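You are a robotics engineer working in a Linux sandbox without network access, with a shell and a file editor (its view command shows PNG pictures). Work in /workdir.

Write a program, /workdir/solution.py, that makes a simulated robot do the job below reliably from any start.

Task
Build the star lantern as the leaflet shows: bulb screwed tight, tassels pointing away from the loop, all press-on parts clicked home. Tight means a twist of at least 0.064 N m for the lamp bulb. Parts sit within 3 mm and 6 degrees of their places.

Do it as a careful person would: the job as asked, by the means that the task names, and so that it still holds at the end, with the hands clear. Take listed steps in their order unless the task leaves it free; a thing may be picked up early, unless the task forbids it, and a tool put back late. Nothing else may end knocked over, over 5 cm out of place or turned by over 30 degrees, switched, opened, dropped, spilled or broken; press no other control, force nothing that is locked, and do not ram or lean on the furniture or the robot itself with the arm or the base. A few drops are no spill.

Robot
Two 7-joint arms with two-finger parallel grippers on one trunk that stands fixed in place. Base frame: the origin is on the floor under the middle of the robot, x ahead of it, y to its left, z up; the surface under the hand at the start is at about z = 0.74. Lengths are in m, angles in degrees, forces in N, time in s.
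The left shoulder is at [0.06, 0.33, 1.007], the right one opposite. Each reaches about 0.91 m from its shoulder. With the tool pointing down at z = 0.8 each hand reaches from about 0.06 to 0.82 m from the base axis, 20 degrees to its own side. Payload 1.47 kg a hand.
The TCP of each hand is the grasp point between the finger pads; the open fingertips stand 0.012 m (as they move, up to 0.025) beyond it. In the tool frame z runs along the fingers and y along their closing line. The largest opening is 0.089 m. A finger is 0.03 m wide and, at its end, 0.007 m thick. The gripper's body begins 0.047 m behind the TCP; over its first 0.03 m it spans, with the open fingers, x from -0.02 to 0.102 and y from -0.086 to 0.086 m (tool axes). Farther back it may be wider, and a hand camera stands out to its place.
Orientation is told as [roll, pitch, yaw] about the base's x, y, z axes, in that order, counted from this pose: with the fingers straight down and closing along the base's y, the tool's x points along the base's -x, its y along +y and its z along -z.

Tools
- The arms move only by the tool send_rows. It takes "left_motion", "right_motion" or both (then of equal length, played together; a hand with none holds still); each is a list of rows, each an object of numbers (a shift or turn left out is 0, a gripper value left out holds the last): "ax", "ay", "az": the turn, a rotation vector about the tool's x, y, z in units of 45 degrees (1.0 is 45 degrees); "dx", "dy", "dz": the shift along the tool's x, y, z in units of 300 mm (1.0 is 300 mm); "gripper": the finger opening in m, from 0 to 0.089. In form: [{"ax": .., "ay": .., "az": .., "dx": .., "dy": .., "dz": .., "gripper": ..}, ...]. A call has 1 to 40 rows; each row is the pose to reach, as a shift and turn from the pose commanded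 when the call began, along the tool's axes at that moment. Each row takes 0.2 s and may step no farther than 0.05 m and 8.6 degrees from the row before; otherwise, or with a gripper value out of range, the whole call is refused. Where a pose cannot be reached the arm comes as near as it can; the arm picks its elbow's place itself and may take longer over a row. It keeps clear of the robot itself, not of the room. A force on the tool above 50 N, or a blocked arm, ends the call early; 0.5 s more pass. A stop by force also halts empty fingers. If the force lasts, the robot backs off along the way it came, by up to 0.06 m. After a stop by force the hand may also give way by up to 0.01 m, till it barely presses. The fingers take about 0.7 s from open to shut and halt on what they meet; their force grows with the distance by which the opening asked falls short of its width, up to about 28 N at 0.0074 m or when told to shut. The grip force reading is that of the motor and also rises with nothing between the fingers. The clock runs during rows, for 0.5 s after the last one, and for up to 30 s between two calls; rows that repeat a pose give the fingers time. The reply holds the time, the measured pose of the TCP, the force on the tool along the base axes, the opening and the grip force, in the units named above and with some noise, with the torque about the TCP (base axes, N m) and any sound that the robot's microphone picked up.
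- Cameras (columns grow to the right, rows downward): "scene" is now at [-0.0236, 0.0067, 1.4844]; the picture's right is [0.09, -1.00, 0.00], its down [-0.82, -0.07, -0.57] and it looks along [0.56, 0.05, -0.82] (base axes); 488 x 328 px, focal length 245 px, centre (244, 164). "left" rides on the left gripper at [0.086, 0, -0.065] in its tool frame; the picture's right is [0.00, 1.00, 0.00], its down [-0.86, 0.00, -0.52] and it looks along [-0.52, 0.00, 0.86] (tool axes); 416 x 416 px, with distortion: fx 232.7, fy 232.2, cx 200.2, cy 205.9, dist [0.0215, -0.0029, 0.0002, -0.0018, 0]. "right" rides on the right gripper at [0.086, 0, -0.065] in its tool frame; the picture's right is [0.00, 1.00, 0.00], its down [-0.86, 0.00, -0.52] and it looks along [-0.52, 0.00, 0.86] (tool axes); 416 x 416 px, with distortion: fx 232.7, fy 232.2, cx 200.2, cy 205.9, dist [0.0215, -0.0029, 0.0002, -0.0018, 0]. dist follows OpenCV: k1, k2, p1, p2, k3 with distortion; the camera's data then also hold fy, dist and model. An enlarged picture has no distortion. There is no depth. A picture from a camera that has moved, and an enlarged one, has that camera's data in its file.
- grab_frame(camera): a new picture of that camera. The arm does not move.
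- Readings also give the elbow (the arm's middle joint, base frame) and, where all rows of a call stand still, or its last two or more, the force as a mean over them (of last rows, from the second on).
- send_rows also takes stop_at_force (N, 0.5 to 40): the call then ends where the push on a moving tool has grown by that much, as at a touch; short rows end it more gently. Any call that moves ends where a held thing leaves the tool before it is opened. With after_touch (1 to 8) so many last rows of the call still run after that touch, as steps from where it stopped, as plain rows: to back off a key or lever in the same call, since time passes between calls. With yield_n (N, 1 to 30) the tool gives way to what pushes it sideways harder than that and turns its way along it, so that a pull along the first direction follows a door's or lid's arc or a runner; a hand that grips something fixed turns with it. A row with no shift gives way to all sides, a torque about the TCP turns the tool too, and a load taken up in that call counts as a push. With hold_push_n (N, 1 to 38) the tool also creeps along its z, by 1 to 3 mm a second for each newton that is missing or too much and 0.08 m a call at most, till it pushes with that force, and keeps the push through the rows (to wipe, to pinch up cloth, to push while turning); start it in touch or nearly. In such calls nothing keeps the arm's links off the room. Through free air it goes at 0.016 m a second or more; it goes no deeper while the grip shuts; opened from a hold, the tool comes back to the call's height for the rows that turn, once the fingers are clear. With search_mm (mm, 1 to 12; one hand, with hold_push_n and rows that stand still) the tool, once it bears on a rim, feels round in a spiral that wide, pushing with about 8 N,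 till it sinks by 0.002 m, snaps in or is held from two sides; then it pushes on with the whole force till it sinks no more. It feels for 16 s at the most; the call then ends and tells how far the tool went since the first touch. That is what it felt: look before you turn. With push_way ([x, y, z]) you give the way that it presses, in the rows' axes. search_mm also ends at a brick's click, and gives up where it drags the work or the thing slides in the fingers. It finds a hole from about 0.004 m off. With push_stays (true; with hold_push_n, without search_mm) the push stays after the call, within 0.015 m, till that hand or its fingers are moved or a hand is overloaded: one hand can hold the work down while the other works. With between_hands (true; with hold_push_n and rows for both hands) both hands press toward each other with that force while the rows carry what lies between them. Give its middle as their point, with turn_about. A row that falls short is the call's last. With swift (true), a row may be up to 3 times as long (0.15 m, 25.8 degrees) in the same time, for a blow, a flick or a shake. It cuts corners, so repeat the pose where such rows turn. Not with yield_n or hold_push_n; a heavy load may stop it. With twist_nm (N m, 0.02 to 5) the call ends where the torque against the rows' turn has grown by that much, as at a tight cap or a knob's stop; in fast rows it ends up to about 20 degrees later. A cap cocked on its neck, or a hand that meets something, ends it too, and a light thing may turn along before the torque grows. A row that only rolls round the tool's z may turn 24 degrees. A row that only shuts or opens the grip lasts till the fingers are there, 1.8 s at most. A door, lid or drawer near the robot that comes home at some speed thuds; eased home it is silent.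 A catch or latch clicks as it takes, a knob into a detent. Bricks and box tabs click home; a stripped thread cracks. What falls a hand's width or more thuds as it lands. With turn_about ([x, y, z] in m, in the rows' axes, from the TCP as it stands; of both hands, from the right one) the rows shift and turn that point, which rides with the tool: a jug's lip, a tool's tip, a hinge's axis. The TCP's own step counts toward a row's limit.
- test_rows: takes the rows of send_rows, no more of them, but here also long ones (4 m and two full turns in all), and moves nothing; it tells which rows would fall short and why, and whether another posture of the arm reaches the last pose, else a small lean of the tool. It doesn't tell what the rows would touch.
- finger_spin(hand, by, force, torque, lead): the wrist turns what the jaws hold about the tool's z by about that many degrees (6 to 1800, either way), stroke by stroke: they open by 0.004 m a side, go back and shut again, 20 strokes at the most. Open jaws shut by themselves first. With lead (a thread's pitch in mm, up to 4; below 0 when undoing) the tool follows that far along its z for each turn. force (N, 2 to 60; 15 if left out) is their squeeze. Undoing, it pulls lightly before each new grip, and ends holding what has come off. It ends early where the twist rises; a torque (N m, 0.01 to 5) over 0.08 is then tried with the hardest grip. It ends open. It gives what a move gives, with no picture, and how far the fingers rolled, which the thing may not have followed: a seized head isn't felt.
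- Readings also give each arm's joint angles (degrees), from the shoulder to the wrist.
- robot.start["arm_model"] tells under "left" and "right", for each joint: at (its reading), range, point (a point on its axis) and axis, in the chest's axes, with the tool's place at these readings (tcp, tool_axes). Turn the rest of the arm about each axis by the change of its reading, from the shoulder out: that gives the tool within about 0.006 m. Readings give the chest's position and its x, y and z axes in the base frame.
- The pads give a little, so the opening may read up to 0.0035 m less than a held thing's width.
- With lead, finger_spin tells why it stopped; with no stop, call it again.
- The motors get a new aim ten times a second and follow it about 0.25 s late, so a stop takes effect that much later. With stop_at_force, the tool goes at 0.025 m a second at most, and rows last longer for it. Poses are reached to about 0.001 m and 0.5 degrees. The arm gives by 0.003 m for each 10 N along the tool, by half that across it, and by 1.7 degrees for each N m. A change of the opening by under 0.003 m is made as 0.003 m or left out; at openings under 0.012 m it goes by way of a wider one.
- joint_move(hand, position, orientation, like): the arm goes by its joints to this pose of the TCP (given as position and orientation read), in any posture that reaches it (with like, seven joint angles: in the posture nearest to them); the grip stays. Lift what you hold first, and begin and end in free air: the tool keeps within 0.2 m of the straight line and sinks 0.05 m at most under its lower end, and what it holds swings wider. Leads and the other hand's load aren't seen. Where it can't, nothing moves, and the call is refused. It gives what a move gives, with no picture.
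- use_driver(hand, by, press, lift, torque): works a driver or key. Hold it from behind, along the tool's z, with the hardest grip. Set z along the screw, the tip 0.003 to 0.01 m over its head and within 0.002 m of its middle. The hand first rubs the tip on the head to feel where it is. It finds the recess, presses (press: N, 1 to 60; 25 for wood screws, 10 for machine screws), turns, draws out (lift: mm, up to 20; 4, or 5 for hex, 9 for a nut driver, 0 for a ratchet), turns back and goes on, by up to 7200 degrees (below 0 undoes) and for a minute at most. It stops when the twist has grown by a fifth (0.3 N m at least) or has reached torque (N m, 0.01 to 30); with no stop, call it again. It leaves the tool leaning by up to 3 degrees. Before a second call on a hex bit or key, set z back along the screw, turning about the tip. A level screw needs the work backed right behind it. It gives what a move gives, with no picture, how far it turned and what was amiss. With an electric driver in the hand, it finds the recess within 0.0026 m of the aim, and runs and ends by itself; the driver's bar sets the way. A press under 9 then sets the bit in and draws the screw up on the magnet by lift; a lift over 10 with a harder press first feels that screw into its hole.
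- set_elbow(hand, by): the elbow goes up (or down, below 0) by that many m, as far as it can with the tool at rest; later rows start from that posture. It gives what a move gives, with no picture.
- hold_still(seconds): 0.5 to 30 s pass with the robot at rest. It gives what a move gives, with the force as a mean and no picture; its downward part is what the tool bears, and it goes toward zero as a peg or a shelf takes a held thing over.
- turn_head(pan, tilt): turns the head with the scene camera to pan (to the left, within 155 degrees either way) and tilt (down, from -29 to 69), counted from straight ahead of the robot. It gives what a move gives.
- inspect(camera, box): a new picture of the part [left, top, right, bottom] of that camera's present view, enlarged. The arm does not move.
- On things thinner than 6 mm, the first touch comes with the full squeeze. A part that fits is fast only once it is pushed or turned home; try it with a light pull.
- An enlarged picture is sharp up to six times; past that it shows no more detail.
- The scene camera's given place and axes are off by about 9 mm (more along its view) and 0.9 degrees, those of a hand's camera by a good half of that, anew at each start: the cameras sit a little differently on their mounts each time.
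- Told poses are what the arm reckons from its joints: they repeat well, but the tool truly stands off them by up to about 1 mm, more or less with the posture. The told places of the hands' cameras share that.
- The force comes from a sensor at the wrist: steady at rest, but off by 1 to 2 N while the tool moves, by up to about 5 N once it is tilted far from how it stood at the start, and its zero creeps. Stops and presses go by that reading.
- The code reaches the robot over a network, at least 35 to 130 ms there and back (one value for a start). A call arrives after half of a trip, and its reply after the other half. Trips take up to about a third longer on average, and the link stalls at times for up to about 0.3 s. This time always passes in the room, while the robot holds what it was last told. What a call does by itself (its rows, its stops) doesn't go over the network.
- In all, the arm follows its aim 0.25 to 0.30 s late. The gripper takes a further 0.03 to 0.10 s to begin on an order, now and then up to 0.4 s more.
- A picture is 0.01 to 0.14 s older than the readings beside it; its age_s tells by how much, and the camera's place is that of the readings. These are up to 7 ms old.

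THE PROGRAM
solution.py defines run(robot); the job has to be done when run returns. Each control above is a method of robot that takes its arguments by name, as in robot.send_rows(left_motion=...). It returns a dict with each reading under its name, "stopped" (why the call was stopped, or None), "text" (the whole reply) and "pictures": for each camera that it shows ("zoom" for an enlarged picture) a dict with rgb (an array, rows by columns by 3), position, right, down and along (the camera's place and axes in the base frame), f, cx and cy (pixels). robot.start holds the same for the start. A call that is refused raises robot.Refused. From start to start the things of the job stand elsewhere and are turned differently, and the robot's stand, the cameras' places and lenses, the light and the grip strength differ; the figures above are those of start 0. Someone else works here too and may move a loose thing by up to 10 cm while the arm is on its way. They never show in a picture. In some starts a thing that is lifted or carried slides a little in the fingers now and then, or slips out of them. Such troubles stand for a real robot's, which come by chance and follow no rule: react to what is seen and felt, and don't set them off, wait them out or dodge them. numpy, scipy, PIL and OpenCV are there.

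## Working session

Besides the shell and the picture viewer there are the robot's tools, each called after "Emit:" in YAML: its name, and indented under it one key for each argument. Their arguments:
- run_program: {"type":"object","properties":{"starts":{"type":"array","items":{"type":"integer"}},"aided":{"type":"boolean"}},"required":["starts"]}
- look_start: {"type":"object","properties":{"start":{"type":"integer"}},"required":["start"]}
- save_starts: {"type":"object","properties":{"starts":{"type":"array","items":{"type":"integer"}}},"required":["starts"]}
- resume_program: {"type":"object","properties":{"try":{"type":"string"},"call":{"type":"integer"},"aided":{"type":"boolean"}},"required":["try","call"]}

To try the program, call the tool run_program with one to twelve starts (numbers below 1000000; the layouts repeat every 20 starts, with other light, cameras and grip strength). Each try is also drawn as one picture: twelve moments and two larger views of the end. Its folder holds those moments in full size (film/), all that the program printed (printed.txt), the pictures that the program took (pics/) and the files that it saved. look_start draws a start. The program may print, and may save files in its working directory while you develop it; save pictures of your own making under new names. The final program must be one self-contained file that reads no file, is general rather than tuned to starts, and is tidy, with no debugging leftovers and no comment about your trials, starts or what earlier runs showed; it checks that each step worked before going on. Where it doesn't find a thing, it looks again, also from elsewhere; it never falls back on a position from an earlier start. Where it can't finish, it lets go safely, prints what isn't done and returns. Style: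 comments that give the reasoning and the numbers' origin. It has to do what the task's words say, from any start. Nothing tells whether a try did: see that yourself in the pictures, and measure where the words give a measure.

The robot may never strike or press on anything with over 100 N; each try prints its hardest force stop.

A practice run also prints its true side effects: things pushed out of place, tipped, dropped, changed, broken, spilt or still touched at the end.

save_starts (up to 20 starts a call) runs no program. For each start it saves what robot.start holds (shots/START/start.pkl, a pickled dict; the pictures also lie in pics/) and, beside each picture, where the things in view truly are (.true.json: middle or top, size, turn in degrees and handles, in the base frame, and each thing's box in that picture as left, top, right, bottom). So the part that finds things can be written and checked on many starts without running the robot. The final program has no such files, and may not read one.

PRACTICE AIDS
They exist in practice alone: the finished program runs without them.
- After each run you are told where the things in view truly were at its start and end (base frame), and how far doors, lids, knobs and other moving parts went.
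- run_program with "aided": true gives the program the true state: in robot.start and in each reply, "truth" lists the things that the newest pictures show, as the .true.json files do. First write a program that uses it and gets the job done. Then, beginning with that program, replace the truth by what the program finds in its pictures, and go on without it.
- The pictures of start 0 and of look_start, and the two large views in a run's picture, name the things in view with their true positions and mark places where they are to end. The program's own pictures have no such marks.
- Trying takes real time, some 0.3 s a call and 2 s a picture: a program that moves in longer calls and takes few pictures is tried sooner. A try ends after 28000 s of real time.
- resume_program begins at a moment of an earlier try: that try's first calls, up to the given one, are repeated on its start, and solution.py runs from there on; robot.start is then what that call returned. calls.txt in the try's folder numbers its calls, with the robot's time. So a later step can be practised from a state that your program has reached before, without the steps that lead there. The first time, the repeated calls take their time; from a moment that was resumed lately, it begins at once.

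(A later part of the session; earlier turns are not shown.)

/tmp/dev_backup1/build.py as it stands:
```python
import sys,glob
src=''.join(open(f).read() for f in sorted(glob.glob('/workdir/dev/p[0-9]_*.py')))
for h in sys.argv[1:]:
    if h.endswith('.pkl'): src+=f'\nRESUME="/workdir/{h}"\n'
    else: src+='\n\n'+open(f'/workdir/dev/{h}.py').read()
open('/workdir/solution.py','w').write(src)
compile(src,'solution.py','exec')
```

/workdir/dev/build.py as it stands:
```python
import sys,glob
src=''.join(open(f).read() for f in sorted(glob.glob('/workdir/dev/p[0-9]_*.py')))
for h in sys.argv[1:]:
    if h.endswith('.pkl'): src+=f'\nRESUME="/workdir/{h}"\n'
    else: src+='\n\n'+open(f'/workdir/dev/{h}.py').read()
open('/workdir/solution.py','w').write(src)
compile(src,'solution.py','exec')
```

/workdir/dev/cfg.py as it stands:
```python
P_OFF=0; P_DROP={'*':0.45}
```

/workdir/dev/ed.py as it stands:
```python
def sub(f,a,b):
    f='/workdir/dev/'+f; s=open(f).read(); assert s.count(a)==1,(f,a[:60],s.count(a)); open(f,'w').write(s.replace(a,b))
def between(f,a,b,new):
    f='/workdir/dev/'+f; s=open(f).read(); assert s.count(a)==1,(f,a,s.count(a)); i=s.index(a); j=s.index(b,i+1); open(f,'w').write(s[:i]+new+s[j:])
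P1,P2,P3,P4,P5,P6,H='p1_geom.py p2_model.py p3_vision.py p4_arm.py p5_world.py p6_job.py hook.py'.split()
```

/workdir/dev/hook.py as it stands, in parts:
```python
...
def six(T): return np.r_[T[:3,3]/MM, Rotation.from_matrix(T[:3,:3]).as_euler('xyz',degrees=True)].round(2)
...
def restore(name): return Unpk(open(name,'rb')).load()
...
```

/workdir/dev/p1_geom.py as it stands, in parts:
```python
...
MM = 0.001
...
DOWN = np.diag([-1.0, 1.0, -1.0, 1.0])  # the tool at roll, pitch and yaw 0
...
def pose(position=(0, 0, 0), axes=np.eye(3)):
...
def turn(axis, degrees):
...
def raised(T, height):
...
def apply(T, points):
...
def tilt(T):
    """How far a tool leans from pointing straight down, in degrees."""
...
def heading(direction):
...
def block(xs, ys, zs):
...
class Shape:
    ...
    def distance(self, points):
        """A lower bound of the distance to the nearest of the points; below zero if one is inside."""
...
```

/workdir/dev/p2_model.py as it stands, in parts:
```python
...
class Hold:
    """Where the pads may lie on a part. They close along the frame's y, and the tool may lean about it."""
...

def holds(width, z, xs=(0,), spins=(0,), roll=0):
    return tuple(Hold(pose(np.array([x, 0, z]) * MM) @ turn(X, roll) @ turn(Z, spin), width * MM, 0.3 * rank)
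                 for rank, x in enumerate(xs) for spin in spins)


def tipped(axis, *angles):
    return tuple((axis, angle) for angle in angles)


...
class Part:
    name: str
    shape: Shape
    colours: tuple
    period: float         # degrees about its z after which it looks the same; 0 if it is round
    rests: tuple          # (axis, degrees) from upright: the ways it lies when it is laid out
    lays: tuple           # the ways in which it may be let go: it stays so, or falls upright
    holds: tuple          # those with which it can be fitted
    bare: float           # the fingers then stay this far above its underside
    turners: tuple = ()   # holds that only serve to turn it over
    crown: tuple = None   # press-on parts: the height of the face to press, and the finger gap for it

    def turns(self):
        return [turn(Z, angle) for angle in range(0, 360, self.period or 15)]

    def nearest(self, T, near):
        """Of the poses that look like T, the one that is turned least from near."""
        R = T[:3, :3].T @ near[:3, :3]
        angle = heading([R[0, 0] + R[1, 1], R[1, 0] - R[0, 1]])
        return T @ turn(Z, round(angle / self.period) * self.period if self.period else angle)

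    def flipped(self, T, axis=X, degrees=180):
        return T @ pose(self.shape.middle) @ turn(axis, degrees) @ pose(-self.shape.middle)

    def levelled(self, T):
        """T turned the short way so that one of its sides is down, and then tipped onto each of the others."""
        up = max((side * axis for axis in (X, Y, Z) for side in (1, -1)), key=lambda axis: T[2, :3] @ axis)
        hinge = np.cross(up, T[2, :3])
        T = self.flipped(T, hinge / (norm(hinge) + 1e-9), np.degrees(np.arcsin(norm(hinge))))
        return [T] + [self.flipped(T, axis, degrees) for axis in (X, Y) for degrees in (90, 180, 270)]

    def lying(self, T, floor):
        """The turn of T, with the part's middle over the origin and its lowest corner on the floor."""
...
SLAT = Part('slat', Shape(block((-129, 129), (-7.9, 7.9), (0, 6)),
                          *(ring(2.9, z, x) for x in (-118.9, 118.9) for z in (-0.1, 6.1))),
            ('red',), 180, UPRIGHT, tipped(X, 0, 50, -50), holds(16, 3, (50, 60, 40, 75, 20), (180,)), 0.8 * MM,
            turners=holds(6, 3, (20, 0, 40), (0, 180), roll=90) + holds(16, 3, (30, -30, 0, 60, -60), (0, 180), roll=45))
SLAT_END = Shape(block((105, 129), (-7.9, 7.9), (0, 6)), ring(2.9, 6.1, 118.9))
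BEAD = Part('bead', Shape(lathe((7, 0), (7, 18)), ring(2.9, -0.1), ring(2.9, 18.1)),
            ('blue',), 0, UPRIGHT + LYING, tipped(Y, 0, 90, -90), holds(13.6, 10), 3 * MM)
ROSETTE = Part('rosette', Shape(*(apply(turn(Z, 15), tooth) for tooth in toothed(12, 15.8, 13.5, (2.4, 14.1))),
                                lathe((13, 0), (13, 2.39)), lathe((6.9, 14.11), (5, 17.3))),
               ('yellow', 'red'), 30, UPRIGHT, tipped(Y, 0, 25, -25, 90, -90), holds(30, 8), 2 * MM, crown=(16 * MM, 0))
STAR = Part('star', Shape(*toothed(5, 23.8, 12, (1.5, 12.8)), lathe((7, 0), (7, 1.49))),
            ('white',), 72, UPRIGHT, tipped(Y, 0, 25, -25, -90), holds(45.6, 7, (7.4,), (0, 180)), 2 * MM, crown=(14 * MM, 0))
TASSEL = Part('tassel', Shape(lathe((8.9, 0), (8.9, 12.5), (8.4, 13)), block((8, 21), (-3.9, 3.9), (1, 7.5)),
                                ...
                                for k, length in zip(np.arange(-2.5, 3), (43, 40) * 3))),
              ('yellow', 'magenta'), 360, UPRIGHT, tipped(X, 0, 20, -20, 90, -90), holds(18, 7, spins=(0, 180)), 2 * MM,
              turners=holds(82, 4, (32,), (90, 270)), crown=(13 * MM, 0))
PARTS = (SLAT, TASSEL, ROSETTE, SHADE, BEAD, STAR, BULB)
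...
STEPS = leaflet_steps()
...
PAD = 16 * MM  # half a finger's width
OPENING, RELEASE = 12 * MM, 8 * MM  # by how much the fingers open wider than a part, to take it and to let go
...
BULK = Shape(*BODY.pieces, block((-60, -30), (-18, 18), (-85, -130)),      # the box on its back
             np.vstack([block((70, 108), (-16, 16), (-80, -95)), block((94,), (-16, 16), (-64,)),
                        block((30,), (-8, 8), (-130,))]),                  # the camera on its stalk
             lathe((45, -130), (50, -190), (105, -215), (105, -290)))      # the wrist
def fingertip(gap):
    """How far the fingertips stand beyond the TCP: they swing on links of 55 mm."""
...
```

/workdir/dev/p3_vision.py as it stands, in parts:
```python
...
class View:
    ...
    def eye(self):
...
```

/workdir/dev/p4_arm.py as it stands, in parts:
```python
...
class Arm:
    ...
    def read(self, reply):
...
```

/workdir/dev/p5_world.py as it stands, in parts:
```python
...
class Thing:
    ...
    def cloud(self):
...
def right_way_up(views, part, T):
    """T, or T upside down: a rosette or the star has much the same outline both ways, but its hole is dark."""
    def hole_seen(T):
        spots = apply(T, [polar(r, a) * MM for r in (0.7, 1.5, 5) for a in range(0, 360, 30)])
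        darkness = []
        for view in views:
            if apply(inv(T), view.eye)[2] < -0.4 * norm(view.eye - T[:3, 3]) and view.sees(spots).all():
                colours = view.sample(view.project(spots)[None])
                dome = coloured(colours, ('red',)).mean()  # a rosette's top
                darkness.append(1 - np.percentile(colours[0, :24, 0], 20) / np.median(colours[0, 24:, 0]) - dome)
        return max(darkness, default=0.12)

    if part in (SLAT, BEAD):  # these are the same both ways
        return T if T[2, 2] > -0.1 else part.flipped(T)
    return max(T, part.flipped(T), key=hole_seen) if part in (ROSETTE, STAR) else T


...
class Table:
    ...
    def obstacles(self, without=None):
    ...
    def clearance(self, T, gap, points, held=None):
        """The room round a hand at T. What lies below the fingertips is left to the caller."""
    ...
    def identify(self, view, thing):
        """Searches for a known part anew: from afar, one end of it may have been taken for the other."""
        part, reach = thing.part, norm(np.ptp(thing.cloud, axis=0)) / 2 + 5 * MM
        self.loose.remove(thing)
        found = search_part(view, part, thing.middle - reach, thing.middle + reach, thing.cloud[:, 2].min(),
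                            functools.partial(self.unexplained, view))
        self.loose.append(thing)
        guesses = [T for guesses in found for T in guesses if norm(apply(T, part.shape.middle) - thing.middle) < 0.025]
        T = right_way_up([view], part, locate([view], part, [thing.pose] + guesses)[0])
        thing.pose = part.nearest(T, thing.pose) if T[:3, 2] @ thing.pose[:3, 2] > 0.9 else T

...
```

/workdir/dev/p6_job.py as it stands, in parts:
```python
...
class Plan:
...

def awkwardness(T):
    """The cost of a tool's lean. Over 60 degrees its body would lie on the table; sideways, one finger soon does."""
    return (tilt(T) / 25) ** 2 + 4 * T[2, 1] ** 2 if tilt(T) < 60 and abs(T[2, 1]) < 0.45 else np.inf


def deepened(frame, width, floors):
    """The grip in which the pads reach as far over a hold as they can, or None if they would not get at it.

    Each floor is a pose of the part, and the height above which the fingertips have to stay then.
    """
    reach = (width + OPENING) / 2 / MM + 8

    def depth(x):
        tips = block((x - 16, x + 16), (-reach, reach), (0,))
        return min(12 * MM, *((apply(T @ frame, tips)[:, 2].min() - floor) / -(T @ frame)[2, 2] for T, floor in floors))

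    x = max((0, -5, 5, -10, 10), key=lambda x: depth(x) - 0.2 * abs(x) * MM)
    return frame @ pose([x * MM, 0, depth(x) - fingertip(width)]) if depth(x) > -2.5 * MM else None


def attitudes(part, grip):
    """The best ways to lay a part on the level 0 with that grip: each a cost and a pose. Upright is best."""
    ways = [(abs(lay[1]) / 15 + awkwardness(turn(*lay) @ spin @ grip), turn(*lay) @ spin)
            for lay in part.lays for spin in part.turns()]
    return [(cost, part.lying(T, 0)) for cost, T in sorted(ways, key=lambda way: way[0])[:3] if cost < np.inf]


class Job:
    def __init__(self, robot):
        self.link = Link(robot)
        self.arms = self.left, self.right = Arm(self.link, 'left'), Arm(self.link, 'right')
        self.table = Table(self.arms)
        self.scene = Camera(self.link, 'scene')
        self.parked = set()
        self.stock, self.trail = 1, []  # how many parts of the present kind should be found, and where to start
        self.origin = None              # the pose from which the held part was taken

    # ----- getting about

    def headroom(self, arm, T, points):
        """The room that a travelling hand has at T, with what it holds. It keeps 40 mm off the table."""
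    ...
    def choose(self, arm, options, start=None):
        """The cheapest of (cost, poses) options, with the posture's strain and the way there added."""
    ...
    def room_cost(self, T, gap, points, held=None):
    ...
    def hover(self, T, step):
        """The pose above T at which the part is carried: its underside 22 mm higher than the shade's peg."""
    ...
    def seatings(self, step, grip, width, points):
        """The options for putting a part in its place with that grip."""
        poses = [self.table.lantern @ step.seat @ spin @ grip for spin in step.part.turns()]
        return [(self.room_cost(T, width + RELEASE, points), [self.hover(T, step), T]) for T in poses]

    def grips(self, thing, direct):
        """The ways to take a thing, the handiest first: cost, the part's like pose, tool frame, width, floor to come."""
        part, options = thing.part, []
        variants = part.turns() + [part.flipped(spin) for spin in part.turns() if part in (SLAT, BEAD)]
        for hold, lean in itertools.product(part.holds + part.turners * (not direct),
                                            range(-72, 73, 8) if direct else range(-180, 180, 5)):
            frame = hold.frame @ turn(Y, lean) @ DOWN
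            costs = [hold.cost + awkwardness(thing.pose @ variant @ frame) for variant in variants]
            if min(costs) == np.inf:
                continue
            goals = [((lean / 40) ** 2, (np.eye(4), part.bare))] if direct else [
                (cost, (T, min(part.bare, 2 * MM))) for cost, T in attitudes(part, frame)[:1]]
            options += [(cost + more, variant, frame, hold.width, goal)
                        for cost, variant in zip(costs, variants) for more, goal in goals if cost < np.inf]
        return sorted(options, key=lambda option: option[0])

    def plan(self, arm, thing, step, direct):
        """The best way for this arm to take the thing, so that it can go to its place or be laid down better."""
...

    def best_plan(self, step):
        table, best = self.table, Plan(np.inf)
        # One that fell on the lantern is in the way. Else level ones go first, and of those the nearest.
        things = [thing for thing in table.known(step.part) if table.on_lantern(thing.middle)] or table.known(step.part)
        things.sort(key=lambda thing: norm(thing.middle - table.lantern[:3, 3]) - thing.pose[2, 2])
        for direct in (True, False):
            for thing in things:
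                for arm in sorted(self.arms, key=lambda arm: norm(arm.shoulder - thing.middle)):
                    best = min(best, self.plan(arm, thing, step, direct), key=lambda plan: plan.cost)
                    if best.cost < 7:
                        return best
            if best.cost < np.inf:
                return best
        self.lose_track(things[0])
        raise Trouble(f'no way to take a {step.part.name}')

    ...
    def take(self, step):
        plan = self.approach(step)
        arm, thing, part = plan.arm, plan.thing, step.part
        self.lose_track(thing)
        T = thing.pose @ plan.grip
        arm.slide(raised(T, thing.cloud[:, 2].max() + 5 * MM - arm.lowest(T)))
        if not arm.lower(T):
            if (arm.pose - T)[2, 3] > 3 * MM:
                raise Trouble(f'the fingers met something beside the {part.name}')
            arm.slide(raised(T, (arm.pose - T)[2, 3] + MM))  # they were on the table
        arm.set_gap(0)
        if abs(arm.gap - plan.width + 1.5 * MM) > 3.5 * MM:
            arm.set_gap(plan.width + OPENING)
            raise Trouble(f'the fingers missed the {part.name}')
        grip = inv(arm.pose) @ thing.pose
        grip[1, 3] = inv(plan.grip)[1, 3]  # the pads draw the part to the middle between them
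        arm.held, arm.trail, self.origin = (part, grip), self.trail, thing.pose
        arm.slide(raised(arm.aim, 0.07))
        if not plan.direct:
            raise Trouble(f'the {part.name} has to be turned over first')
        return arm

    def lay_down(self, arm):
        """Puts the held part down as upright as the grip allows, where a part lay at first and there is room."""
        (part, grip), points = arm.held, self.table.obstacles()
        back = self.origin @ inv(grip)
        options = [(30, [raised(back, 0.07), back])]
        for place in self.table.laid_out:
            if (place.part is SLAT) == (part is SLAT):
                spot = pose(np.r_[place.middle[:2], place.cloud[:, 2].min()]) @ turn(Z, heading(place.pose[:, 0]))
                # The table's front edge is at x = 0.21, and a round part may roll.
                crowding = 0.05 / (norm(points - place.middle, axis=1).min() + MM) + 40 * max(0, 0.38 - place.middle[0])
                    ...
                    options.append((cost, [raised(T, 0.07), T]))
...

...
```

View /workdir/pics/m.png

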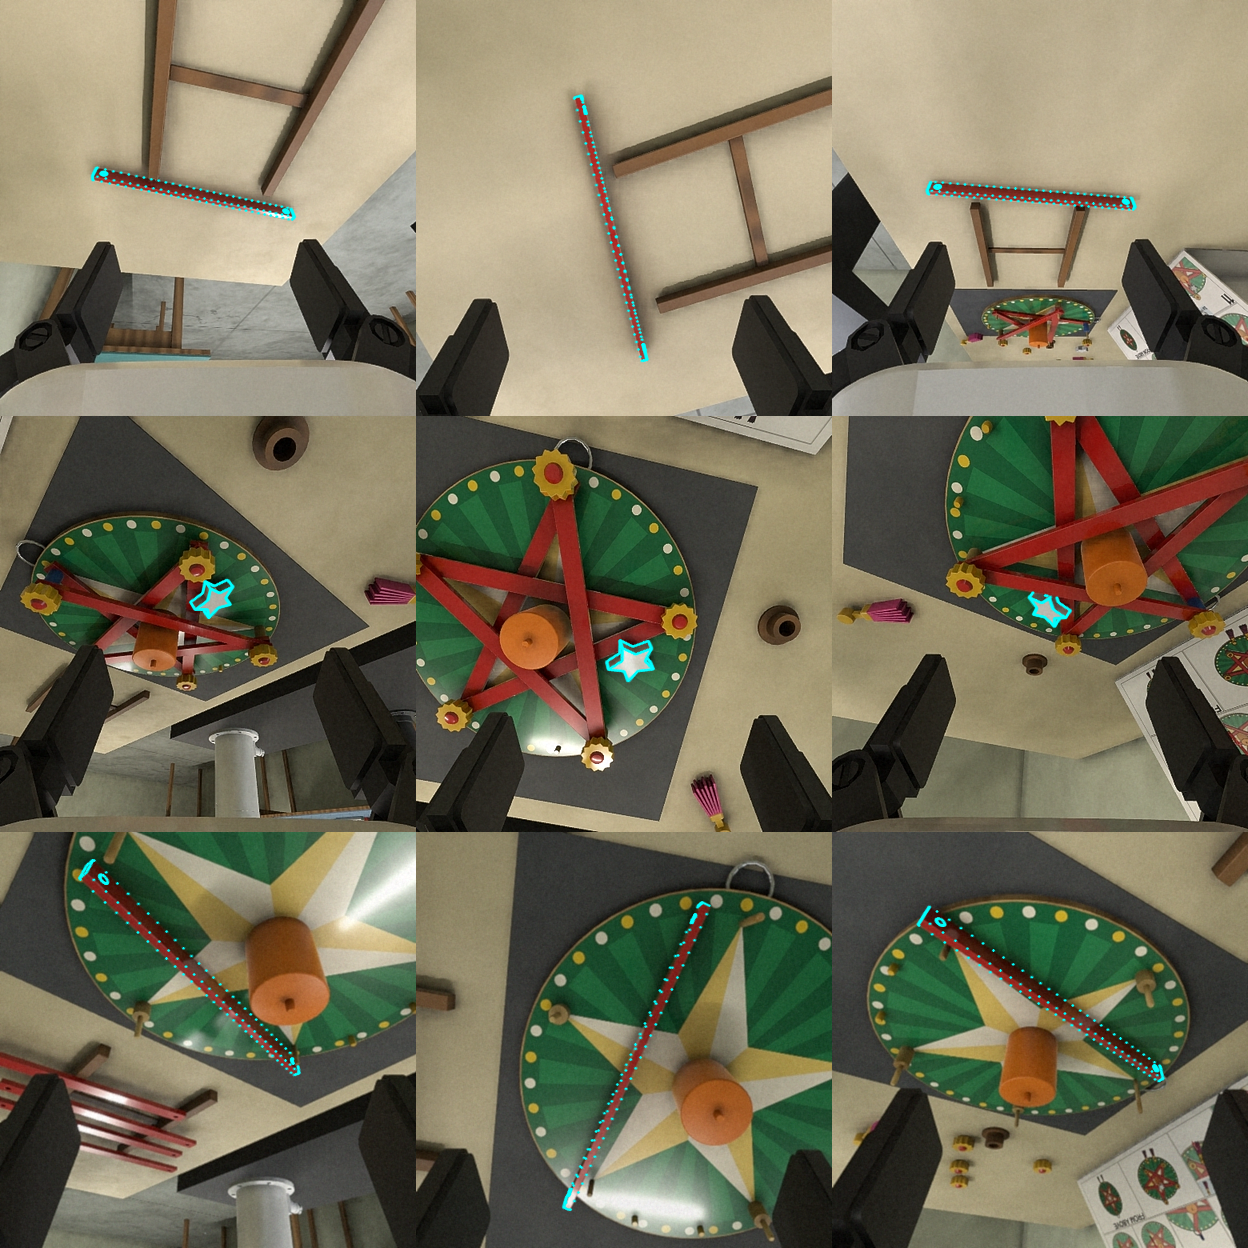

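```bash
cd /workdir && cp -r dev /tmp/dev_035 && cat > /tmp/e.py <<'EOF'
exec(open('/workdir/dev/ed.py').read())
between(P2,"def holds(width","def tipped",'''def holds(width, z, xs=(0,), spins=(0,)):
    return tuple(Hold(pose(np.array([x, 0, z]) * MM) @ turn(Z, spin), width * MM, 0.3 * rank)
                 for rank, x in enumerate(xs) for spin in spins)


''')
between(P2,"    period: float ","    def flipped(",'''    period: float             # degrees about its z after which it looks the same; 0 if it is round
    rests: tuple              # (axis, degrees) from upright: the ways it lies when it is laid out
    lays: tuple               # the ways in which it may be let go: it stays so, or falls upright
    holds: tuple              # those with which it can be fitted
    bare: float               # the fingers then stay this far above its underside
    crown: tuple = None       # press-on parts: the height of the face to press, and the finger gap for it
    reversible: bool = False  # whether it is the same upside down

    def turns(self):
        return [turn(Z, angle) for angle in range(0, 360, self.period or 15)]

    def nearest(self, T, near):
        """Of the poses that look like T, the one that is turned least from near."""
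        if self.reversible and T[:3, 2] @ near[:3, 2] < 0:
            T = self.flipped(T)
        R = T[:3, :3].T @ near[:3, :3]
        angle = heading([R[0, 0] + R[1, 1], R[1, 0] - R[0, 1]])
        return T @ turn(Z, round(angle / self.period) * self.period if self.period else angle)

''')
between(P2,"            turners=holds(6, 3","SLAT_END =","            reversible=True)\n")
sub(P2,"holds(13.6, 10), 3 * MM)","holds(13.6, 10), 3 * MM, reversible=True)")
sub(P2,"tipped(Y, 0, 25, -25, 90, -90), holds(30, 8)","tipped(Y, 0, 25, -25, 90, -90, 180), holds(30, 8)")
sub(P2,"tipped(Y, 0, 25, -25, -90), holds(45.6","tipped(Y, 0, 25, -25, -90, 180), holds(45.6")
sub(P2,"tipped(X, 0, 20, -20, 90, -90), holds(18","tipped(X, 0, 20, -20, 90, -90, 180), holds(18")
sub(P2,"tipped(X, 0, 50, -50), holds(16","tipped(X, 0, 50, -50, 130, -130, 180), holds(16")
sub(P2,"turners=holds(82, 4, (32,), (90, 270)), crown","crown")
sub(P5,"    if part in (SLAT, BEAD):  # these are the same both ways\n        return T if T[2, 2] > -0.1 else part.flipped(T)","    if part.reversible:\n        return T if T[2, 2] > -0.1 else part.flipped(T)")
sub(P5,"thing.pose = part.nearest(T, thing.pose) if T[:3, 2] @ thing.pose[:3, 2] > 0.9 else T","thing.pose = part.nearest(T, thing.pose)")
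between(P6,"def awkwardness(T):","class Job:",'''def awkwardness(T):
    """The cost of a tool's lean. Over 60 degrees its body would lie on the table; sideways, a finger soon does."""
    return (tilt(T) / 25) ** 2 + 4 * T[2, 1] ** 2 if tilt(T) < 60 and abs(T[2, 1]) < 0.75 else np.inf


def attitudes(part, grip):
    """The best ways to lay a part on the level 0 with that grip: each a cost and a pose. Upright is best."""
    ways = [(min(abs(lay[1]), 180 - abs(lay[1]) * part.reversible) / 15 + awkwardness(turn(*lay) @ spin @ grip),
             turn(*lay) @ spin) for lay in part.lays for spin in part.turns()]
    return [(cost, part.lying(T, 0)) for cost, T in sorted(ways, key=lambda way: way[0])[:3] if cost < np.inf]


def deepened(frame, width, floors):
    """The grip in which the pads reach as far over a hold as they can, or None if they would not get at it.

    Each floor is a pose of the part, and the height above which the fingertips have to stay then.
    """
    reach = (width + OPENING) / 2 / MM + 8

    def depth(x):
        tips = block((x - 16, x + 16), (-reach, reach), (0,))
        return min(12 * MM, *((apply(T @ frame, tips)[:, 2].min() - floor) / -(T @ frame)[2, 2] for T, floor in floors))

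    x = max((0, -5, 5, -10, 10), key=lambda x: depth(x) - 0.2 * abs(x) * MM)
    return frame @ pose([x * MM, 0, depth(x) - fingertip(width)]) if depth(x) > -2.5 * MM else None


def grips(thing):
    """The grips with which a thing can go straight to its place: each a cost, the tool in its axes, and a width."""
    part, options = thing.part, []
    floor = thing.cloud[:, 2].min() + min(part.bare, 2 * MM)
    likes = part.turns() + [part.flipped(spin) for spin in part.turns() if part.reversible]
    for hold, lean, like in itertools.product(part.holds, range(-72, 73, 8), likes):
        frame = hold.frame @ turn(Y, lean) @ DOWN
        T = thing.pose @ like @ frame
        if awkwardness(T) < np.inf and abs(T[2, 1]) < 0.4:
            grip = deepened(frame, hold.width, [(thing.pose @ like, floor), (np.eye(4), part.bare)])
            if grip is not None:
                options.append((hold.cost + (lean / 40) ** 2 + awkwardness(T), like @ grip, hold.width))
    return options


def squeezed(points, x, tip):
    """How pads round x that reach to tip meet points in tool axes: the cost, and the two sides' y; or None."""
    def between(margin):
        return points[(np.abs(points[:, 0] - x) < PAD + margin) & (points[:, 2] < tip + margin)]

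    inner = between(-2 * MM)
    if len(inner) < 4:
        return None
    low, high = inner[:, 1].min(), inner[:, 1].max()
    if not 4 * MM < high - low < 0.089 - 8 * MM or np.ptp(between(3 * MM)[:, 1]) > high - low + 1.5 * MM:
        return None  # too wide, or a wedge that would squirt out
    a, b = (inner[np.abs(inner[:, 1] - side) < 0.7 * MM, ::2] for side in (low, high))
    skew = norm(np.maximum(a.min(0) - b.max(0), b.min(0) - a.max(0)).clip(0)) / (high - low)
    return (8 * skew, low, high) if skew < 0.4 else None


def pinches(thing):
    """Like grips, but of any kind: these only serve to lay a thing down in the open, and more upright."""
    part, options = thing.part, []
    points = apply(thing.pose, np.vstack([part.shape.cloud, part.shape.corners])) - thing.middle
    yaws = np.r_[heading(thing.pose[:, 0]) + np.arange(0, 360, 18), heading(thing.pose[:, 2]) + np.arange(0, 360, 90)]
    for yaw, lean in itertools.product(yaws, range(-55, 56, 11)):
        R = turn(Z, yaw) @ turn(Y, lean) @ DOWN
        local, found = points @ R[:3, :3], []
        for x, rise in itertools.product(np.array([0, 10, -10, 20, -20, 35, -35, 60, -60]) * MM, (1.5 * MM, 5 * MM, 9 * MM)):
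            tip = min(12 * MM, (R[2, 0] * x - abs(R[2, 0]) * PAD - points[:, 2].min() - rise) / -R[2, 2])
            if pinch := squeezed(local, x, tip):
                cost, low, high = pinch
                T = pose(thing.middle) @ R @ pose([x, (low + high) / 2, tip - fingertip(high - low)])
                found.append((cost + 30 * abs(x) + 200 * rise + awkwardness(R), inv(thing.pose) @ T, high - low))
        for more, _ in attitudes(part, found[0][1])[:1] if found else ():
            options += [(cost + more, grip, width) for cost, grip, width in found]
    return options


''')
between(P6,"    def grips(self, thing, direct):","    def best_plan(",'''    def plan(self, arm, thing, options, step):
        """The best of the grips for this arm. With a step, it has to reach the part's place as well."""
        part, points = thing.part, self.table.obstacles(without=thing)
        best, placings = Plan(np.inf), {}
        for cost, grip, width in sorted(options, key=lambda option: option[0]):
            if cost >= best.cost:
                break
            T = thing.pose @ grip
            cost += self.room_cost(T, width + OPENING, points)
            if cost >= best.cost or BULK.distance(apply(inv(grip), part.shape.cloud)) < 5 * MM:
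                continue
            aside = T[:3, 1] * [1, 1, 0] * np.sign(T[:3, 1] @ (arm.shoulder - T[:3, 3]))
            lookout = pose(0.11 * Z + 0.05 * aside) @ T
            cost, _, joints = self.choose(arm, [(cost + self.room_cost(lookout, 0.089, points), [lookout, T])])
            if step and cost < best.cost:
                upright = inv(part.nearest(inv(grip), DOWN))
                alike = upright.round(2).tobytes()
                if alike not in placings:
                    placings[alike] = self.choose(arm, self.seatings(step, upright, width, points), joints)[0]
                cost += placings[alike]
            if cost < best.cost:
                best = Plan(cost, arm, thing, grip, width, bool(step), lookout, joints)
        return best

''')
between(P6,"        for direct in (True, False):","            if best.cost < np.inf:",'''        for ways, goal in ((grips, step), (pinches, None)):
            for thing in things:
                options = ways(thing)
                for arm in sorted(self.arms, key=lambda arm: norm(arm.shoulder - thing.middle)):
                    best = min(best, self.plan(arm, thing, options, goal), key=lambda plan: plan.cost)
                    if best.cost < 7:
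                        return best
''')
sub(P6,"        arm.held, arm.trail, self.origin = (part, grip), self.trail, thing.pose\n",
"        grip = part.nearest(grip, DOWN)\n        arm.held, arm.trail, self.origin = (part, grip), self.trail, arm.pose\n")
sub(P6,"        back = self.origin @ inv(grip)\n        options = [(30, [raised(back, 0.07), back])]\n","        options = [(30, [raised(self.origin, 0.07), self.origin])]\n")
sub(P6,"# the pose from which the held part was taken","# the tool's pose as it took the part that it holds")
EOF
python /tmp/e.py && python dev/build.py && cat > dev/t6.py <<'EOF'
exec(open('/workdir/dev/off.py').read())
# plan offline: RUN (last job + last hunt)
def show(job,p):
    T=p.thing.pose@p.grip; part=p.thing.part
    print('  ',p.arm.name,'direct' if p.direct else 'TURN',f'cost {p.cost:.1f} width {p.width/MM:.1f} tool',six(T@DOWN).round(),f'tilt {tilt(T):.0f} room {job.table.clearance(T,p.width+OPENING,job.table.obstacles(without=p.thing))/MM:.1f}',
      'lay',[(round(c,1),round(float(np.degrees(np.arccos(U[2,2])))),round(tilt(U@p.grip))) for c,U in attitudes(part,p.grip)[:1]])
if __name__=='__main__':
  for r in sys.argv[1:]:
    job=restore(sorted(glob.glob(f'/workdir/runs/{r}/job*.pkl'))[-1]); t,part,views,spot,reach,seat,res=restore(sorted(glob.glob(f'/workdir/runs/{r}/h*.pkl'))[-1])
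    step=next(s for s in STEPS if s not in job.table.fitted); job.table.loose.append(res[0]); t0=time.time(); print(r,step.name,six(res[0].pose))
    try: show(job,job.best_plan(step))
    except Trouble as e: print('  ',e)
    print(f'   cpu {time.time()-t0:.1f}')
EOF
python dev/t6.py 035_start9 035_start3 035_start2 035_start4 033_start3
```

```text
035_start9 slat 5 [591.49 400.45 747.97  91.97  -0.07  -4.57]
   left TURN cost 8.0 width 6.0 tool [591. 397. 766.   0.   0. 175.] tilt 0 room 34.8 lay [(np.float64(7.2), 130, 38)]
   cpu 2.0
035_start3 slat 5 [396.52 377.72 755.7   90.1   -3.42 -14.3 ]
   left TURN cost 8.9 width 6.0 tool [408. 372. 769.   0. -11. 166.] tilt 11 room 13.9 lay [(np.float64(7.8), 130, 42)]
   cpu 2.4
035_start2 star [463.15 -34.02 758.46  27.79  -8.84 -34.98]/workdir/dev/t6.py:6: RuntimeWarning: invalid value encountered in arccos
  'lay',[(round(c,1),round(float(np.degrees(np.arccos(U[2,2])))),round(tilt(U@p.grip))) for c,U in attitudes(part,p.grip)[:1]])
Traceback (most recent call last):
  File "/workdir/dev/t6.py", line 11, in <module>
    try: show(job,job.best_plan(step))
         ~~~~^^^^^^^^^^^^^^^^^^^^^^^^^
  File "/workdir/dev/t6.py", line 6, in show
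    'lay',[(round(c,1),round(float(np.degrees(np.arccos(U[2,2])))),round(tilt(U@p.grip))) for c,U in attitudes(part,p.grip)[:1]])
                       ~~~~~^^^^^^^^^^^^^^^^^^^^^^^^^^^^^^^^^^^^^^
ValueError: cannot convert float NaN to integer
```

```bash
cd /workdir && sed -i 's/np.arccos(U\[2,2\])/np.arccos(np.clip(U[2,2],-1,1))/; s/(round(c,1),/(round(float(c),1),/' dev/t6.py && python dev/t6.py 035_start2 035_start4 033_start3 && cat > dev/t7.py <<'EOF'
__name__='x'
exec(open('/workdir/dev/t6.py').read())
# plan offline for parts in odd poses on the open table
job=restore(sorted(glob.glob(f'/workdir/runs/034_start6/job*.pkl'))[-1]); job.table.loose=[]
rng=np.random.default_rng(1)
for name,tips in (('rosette 1',[(Y,180),(Y,160),(Y,90),(Y,45)]),('star',[(Y,180),(Y,-90),(X,100),(X,30)]),('tassel 1',[(X,180),(X,90),(X,45),(Y,-60)]),('bead',[(Y,90),(Y,-90)]),('shade',[(Y,160),(Y,180)])):
  step=next(s for s in STEPS if s.name==name)
  for tip in tips:
    T=pose([rng.uniform(.35,.7),rng.uniform(-.45,-.2),0])@turn(Z,rng.uniform(0,360))@step.part.lying(turn(*tip),.74)
    job.table.loose=[Thing(step.part,T)]; t0=time.time(); print(name,'XYZ'[tip[0].argmax()],tip[1],end='')
    try: show(job,job.best_plan(step))
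    except Trouble as e: print('  ',e)
    if time.time()-t0>4: print(f'   cpu {time.time()-t0:.1f}')
EOF
python dev/t7.py
```

```text
035_start2 star [463.15 -34.02 758.46  27.79  -8.84 -34.98]
   left TURN cost 4.0 width 28.0 tool [439. -54. 781.   0. -22.  39.] tilt 22 room 3.7 lay [(0.1, 0, 7)]
   cpu 8.5
035_start4 slat 1 [477.17 -37.42 758.34  89.65  -0.02 -13.89]
   right TURN cost 9.2 width 6.0 tool [442. -32. 777.   0.   0. -14.] tilt 0 room 11.9 lay [(7.5, 50, 40)]
   cpu 1.4
033_start3 slat 5 [394.97 374.28 751.99 -30.16  -3.44 -20.5 ]
   left direct cost 1.7 width 16.0 tool [443. 359. 776.  -0.  -4. 160.] tilt 4 room 4.9 lay [(0.0, 0, 0)]
   cpu 0.6
rosette 1 Y 180   right TURN cost 12.8 width 30.5 tool [ 529. -212.  766.    0.    0. -128.] tilt 0 room 17.3 lay [(12.0, 180, 0)]
   cpu 12.3
rosette 1 Y 160   right TURN cost 11.2 width 32.3 tool [ 682. -371.  771.   -0.  -33.  -64.] tilt 33 room 12.8 lay [(8.6, 90, 40)]
   cpu 4.3
rosette 1 Y 90   right direct cost 9.1 width 30.0 tool [ 621. -354.  772.    0.  -26.   18.] tilt 26 room 41.1 lay [(4.1, 25, 39)]
rosette 1 Y 45   right direct cost 5.2 width 30.0 tool [ 354. -263.  779.    0.  -11. -166.] tilt 11 room 73.5 lay [(3.2, 25, 31)]
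star Y 180   right TURN cost 12.9 width 45.3 tool [ 469. -255.  767.   -0.   11.  -35.] tilt 11 room 49.7 lay [(12.2, 180, 11)]
   cpu 7.6
star Y -90   right direct cost 6.2 width 45.6 tool [ 525. -428.  784.    0.  -26.  145.] tilt 26 room 53.2 lay [(4.1, 25, 39)]
star X 100   right direct cost 11.0 width 45.6 tool [ 399. -393.  787.   20.  -27.   -6.] tilt 33 room 46.0 lay [(5.2, 25, 47)]
star X 30   right direct cost 2.4 width 45.6 tool [ 449. -335.  779.   -9.    5. -113.] tilt 10 room 68.2 lay [(0.9, 0, 24)]
tassel 1 X 180   right TURN cost 13.9 width 54.1 tool [ 675. -286.  768.    0.   44.  -93.] tilt 44 room 37.8 lay [(10.2, 90, 49)]
tassel 1 X 90   right TURN cost 7.2 width 80.7 tool [ 440. -429.  766.    0.   33. -101.] tilt 33 room 45.2 lay [(3.5, 20, 37)]
   cpu 5.0
tassel 1 X 45   right TURN cost 3.8 width 54.7 tool [ 531. -443.  766.    0.    0.  -64.] tilt 0 room 66.2 lay [(2.4, 20, 25)]
tassel 1 Y -60   right direct cost 5.0 width 18.0 tool [ 594. -281.  775.   -0.   -4.  -30.] tilt 4 room 49.2 lay [(5.0, 0, 56)]
bead Y 90   right TURN cost 7.2 width 22.8 tool [ 367. -315.  769.    0.  -11. -141.] tilt 11 room 63.4 lay [(6.2, 90, 11)]
   cpu 11.1
bead Y -90   right TURN cost 7.1 width 18.2 tool [ 375. -287.  769.    0.  -11. -143.] tilt 11 room 63.4 lay [(6.0, 90, 4)]
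   cpu 9.6
shade Y 160   right TURN cost 10.6 width 48.1 tool [ 561. -390.  784.    0.   33.  -58.] tilt 33 room 62.3 lay [(8.2, 90, 37)]
shade Y 180   right TURN cost 13.1 width 48.1 tool [ 528. -330.  784.    0.   44.  -89.] tilt 44 room 53.1 lay [(9.4, 90, 46)]
   cpu 13.4
```

```bash
cd /workdir && cat > /tmp/e.py <<'EOF'
exec(open('/workdir/dev/ed.py').read())
sub(P6,"part.reversible) / 15 + awk","part.reversible) / 8 + awk")
sub(P6,"high - low < 0.089 - 8 * MM","high - low < 0.089 - 6 * MM")
sub(P6,"floor = thing.cloud[:, 2].min() + min(part.bare, 2 * MM)\n    likes","floor = thing.cloud[:, 2].min() + (0.8 if part is SLAT else 2) * MM\n    likes")
sub(P2,"holds(13.6, 10), 3 * MM, reversible=True)","holds(13.6, 10), -7 * MM, reversible=True)")
sub(P2,"# the fingers then stay this far above its underside","# the fingers then stay this far above its underside (the bead drops home)")
between(P6,"        poses = [self.table.lantern @ step.seat @ spin @ grip for spin","    def plan(",'''        poses = [self.table.lantern @ step.seat @ spin @ grip for spin in step.part.turns()]
        return [(self.room_cost(raised(T, max(0, -step.part.bare)), width + RELEASE, points), [self.hover(T, step), T])
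                for T in poses]

''')
EOF
python /tmp/e.py && python dev/t7.py | grep -v cpu; echo "P_OFF=0; P_DROP={'*':0.35,'bead':1,'tassel':0.7,'star':0.7}" > dev/cfg.py && python dev/build.py hook inj cfg
```

```text
rosette 1 Y 180   right TURN cost 18.8 width 31.2 tool [ 529. -218.  770.    0.   44.  -92.] tilt 44 room 8.7 lay [(14.7, 90, 46)]
rosette 1 Y 160   right TURN cost 16.5 width 32.3 tool [ 682. -371.  771.   -0.  -33.  -64.] tilt 33 room 12.8 lay [(13.8, 90, 40)]
rosette 1 Y 90   right direct cost 9.1 width 30.0 tool [ 621. -354.  772.    0.  -26.   18.] tilt 26 room 41.1 lay [(5.6, 25, 39)]
rosette 1 Y 45   right direct cost 5.2 width 30.0 tool [ 354. -263.  779.    0.  -11. -166.] tilt 11 room 73.5 lay [(4.7, 25, 31)]
star Y 180   right TURN cost 18.6 width 45.3 tool [ 468. -261.  769.    0.   44.  -71.] tilt 44 room 38.8 lay [(14.6, 90, 46)]
star Y -90   right direct cost 6.2 width 45.6 tool [ 525. -428.  784.    0.  -26.  145.] tilt 26 room 53.2 lay [(5.6, 25, 39)]
star X 100   right direct cost 11.0 width 45.6 tool [ 399. -393.  787.   20.  -27.   -6.] tilt 33 room 46.0 lay [(6.7, 25, 47)]
star X 30   right direct cost 2.4 width 45.6 tool [ 449. -335.  779.   -9.    5. -113.] tilt 10 room 68.2 lay [(0.9, 0, 24)]
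tassel 1 X 180   right TURN cost 19.2 width 54.1 tool [ 675. -286.  768.    0.   44.  -93.] tilt 44 room 37.8 lay [(15.4, 90, 49)]
tassel 1 X 90   right TURN cost 7.1 width 81.9 tool [ 442. -415.  763.    0.   33. -101.] tilt 33 room 41.4 lay [(4.7, 20, 37)]
tassel 1 X 45   right TURN cost 3.9 width 81.9 tool [ 533. -419.  759.   -0.    0.  -46.] tilt 0 room 59.1 lay [(3.2, 0, 45)]
tassel 1 Y -60   right direct cost 5.0 width 18.0 tool [ 594. -281.  775.   -0.   -4.  -30.] tilt 4 room 49.2 lay [(5.0, 0, 56)]
bead Y 90   left TURN cost 11.0 width 14.3 tool [ 372. -320.  771.    0.   33.  147.] tilt 33 room 18.4 lay [(5.9, 0, 59)]
bead Y -90   left TURN cost 9.1 width 13.9 tool [ 367. -283.  771.    0.   44.  127.] tilt 44 room 40.0 lay [(3.4, 0, 46)]
shade Y 160   right TURN cost 15.8 width 48.1 tool [ 561. -390.  784.    0.   33.  -58.] tilt 33 room 62.3 lay [(13.4, 90, 37)]
shade Y 180   right TURN cost 18.4 width 48.1 tool [ 528. -330.  784.    0.   44.  -89.] tilt 44 room 53.1 lay [(14.6, 90, 46)]
```

```bash
cd /workdir && cat > dev/t8.py <<'EOF'
__name__='x'
exec(open('/workdir/dev/t6.py').read())
job=restore([f for f in sorted(glob.glob(f'/workdir/runs/034_start6/job*.pkl')) if len(restore(f).table.fitted)==6][0]); job.table.loose=[]
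step=STEPS[6]; rng=np.random.default_rng(1)
for k in range(4):
    T=pose([rng.uniform(.35,.7),rng.uniform(-.45,-.2),0])@turn(Z,rng.uniform(0,360))@step.part.lying(turn(Y,90),.74)
    th=Thing(BEAD,T); job.table.loose=[th]; o=grips(th); pts=job.table.obstacles(without=th)
    if k==0:
      for c,g,w in sorted(o,key=lambda x:x[0])[:30:3]:
        up=inv(BEAD.nearest(inv(g),DOWN)); print(round(c,1),six(up@DOWN).round(),round(tilt(T@g)),np.round(sorted(x[0] for x in job.seatings(step,up,w,pts))[:3],1))
    show(job,job.best_plan(step))
EOF
python dev/t8.py
```

```text
3.6 [-24.   0.  22.   0. -64.   0.] 26 [inf inf inf]
3.6 [24.  0. 22. -0. 64. -0.] 26 [0.1 0.4 0.5]
3.8 [-24.  -0.  18.  -0. -72.   0.] 18 [inf inf inf]
3.8 [25. -0. 21. -0. 56. -0.] 34 [0.1 0.1 0.1]
5.0 [-23.   0.  22.   0. -40.   0.] 50 [0.3 1.9 3.4]
5.0 [23.  0. 22. -0. 40. -0.] 50 [0.3 1.3 1.9]
6.0 [-22.  -0.  26.   0. -32.  -0.] 58 [0.1 0.1 0.1]
   right direct cost 5.1 width 13.6 tool [ 537. -202.  771.    0.  -26. -128.] tilt 26 room 9.4 lay [(12.3, 90, 26)]
   right direct cost 7.0 width 13.6 tool [ 671. -366.  771.    0.  -26.  -28.] tilt 26 room 40.8 lay [(12.3, 90, 26)]
   right direct cost 7.5 width 13.6 tool [ 627. -352.  771.    0.  -26.   18.] tilt 26 room 40.8 lay [(12.3, 90, 26)]
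   right direct cost 5.2 width 13.6 tool [ 372. -259.  771.   -0.  -26. -166.] tilt 26 room 40.8 lay [(12.3, 90, 26)]
```

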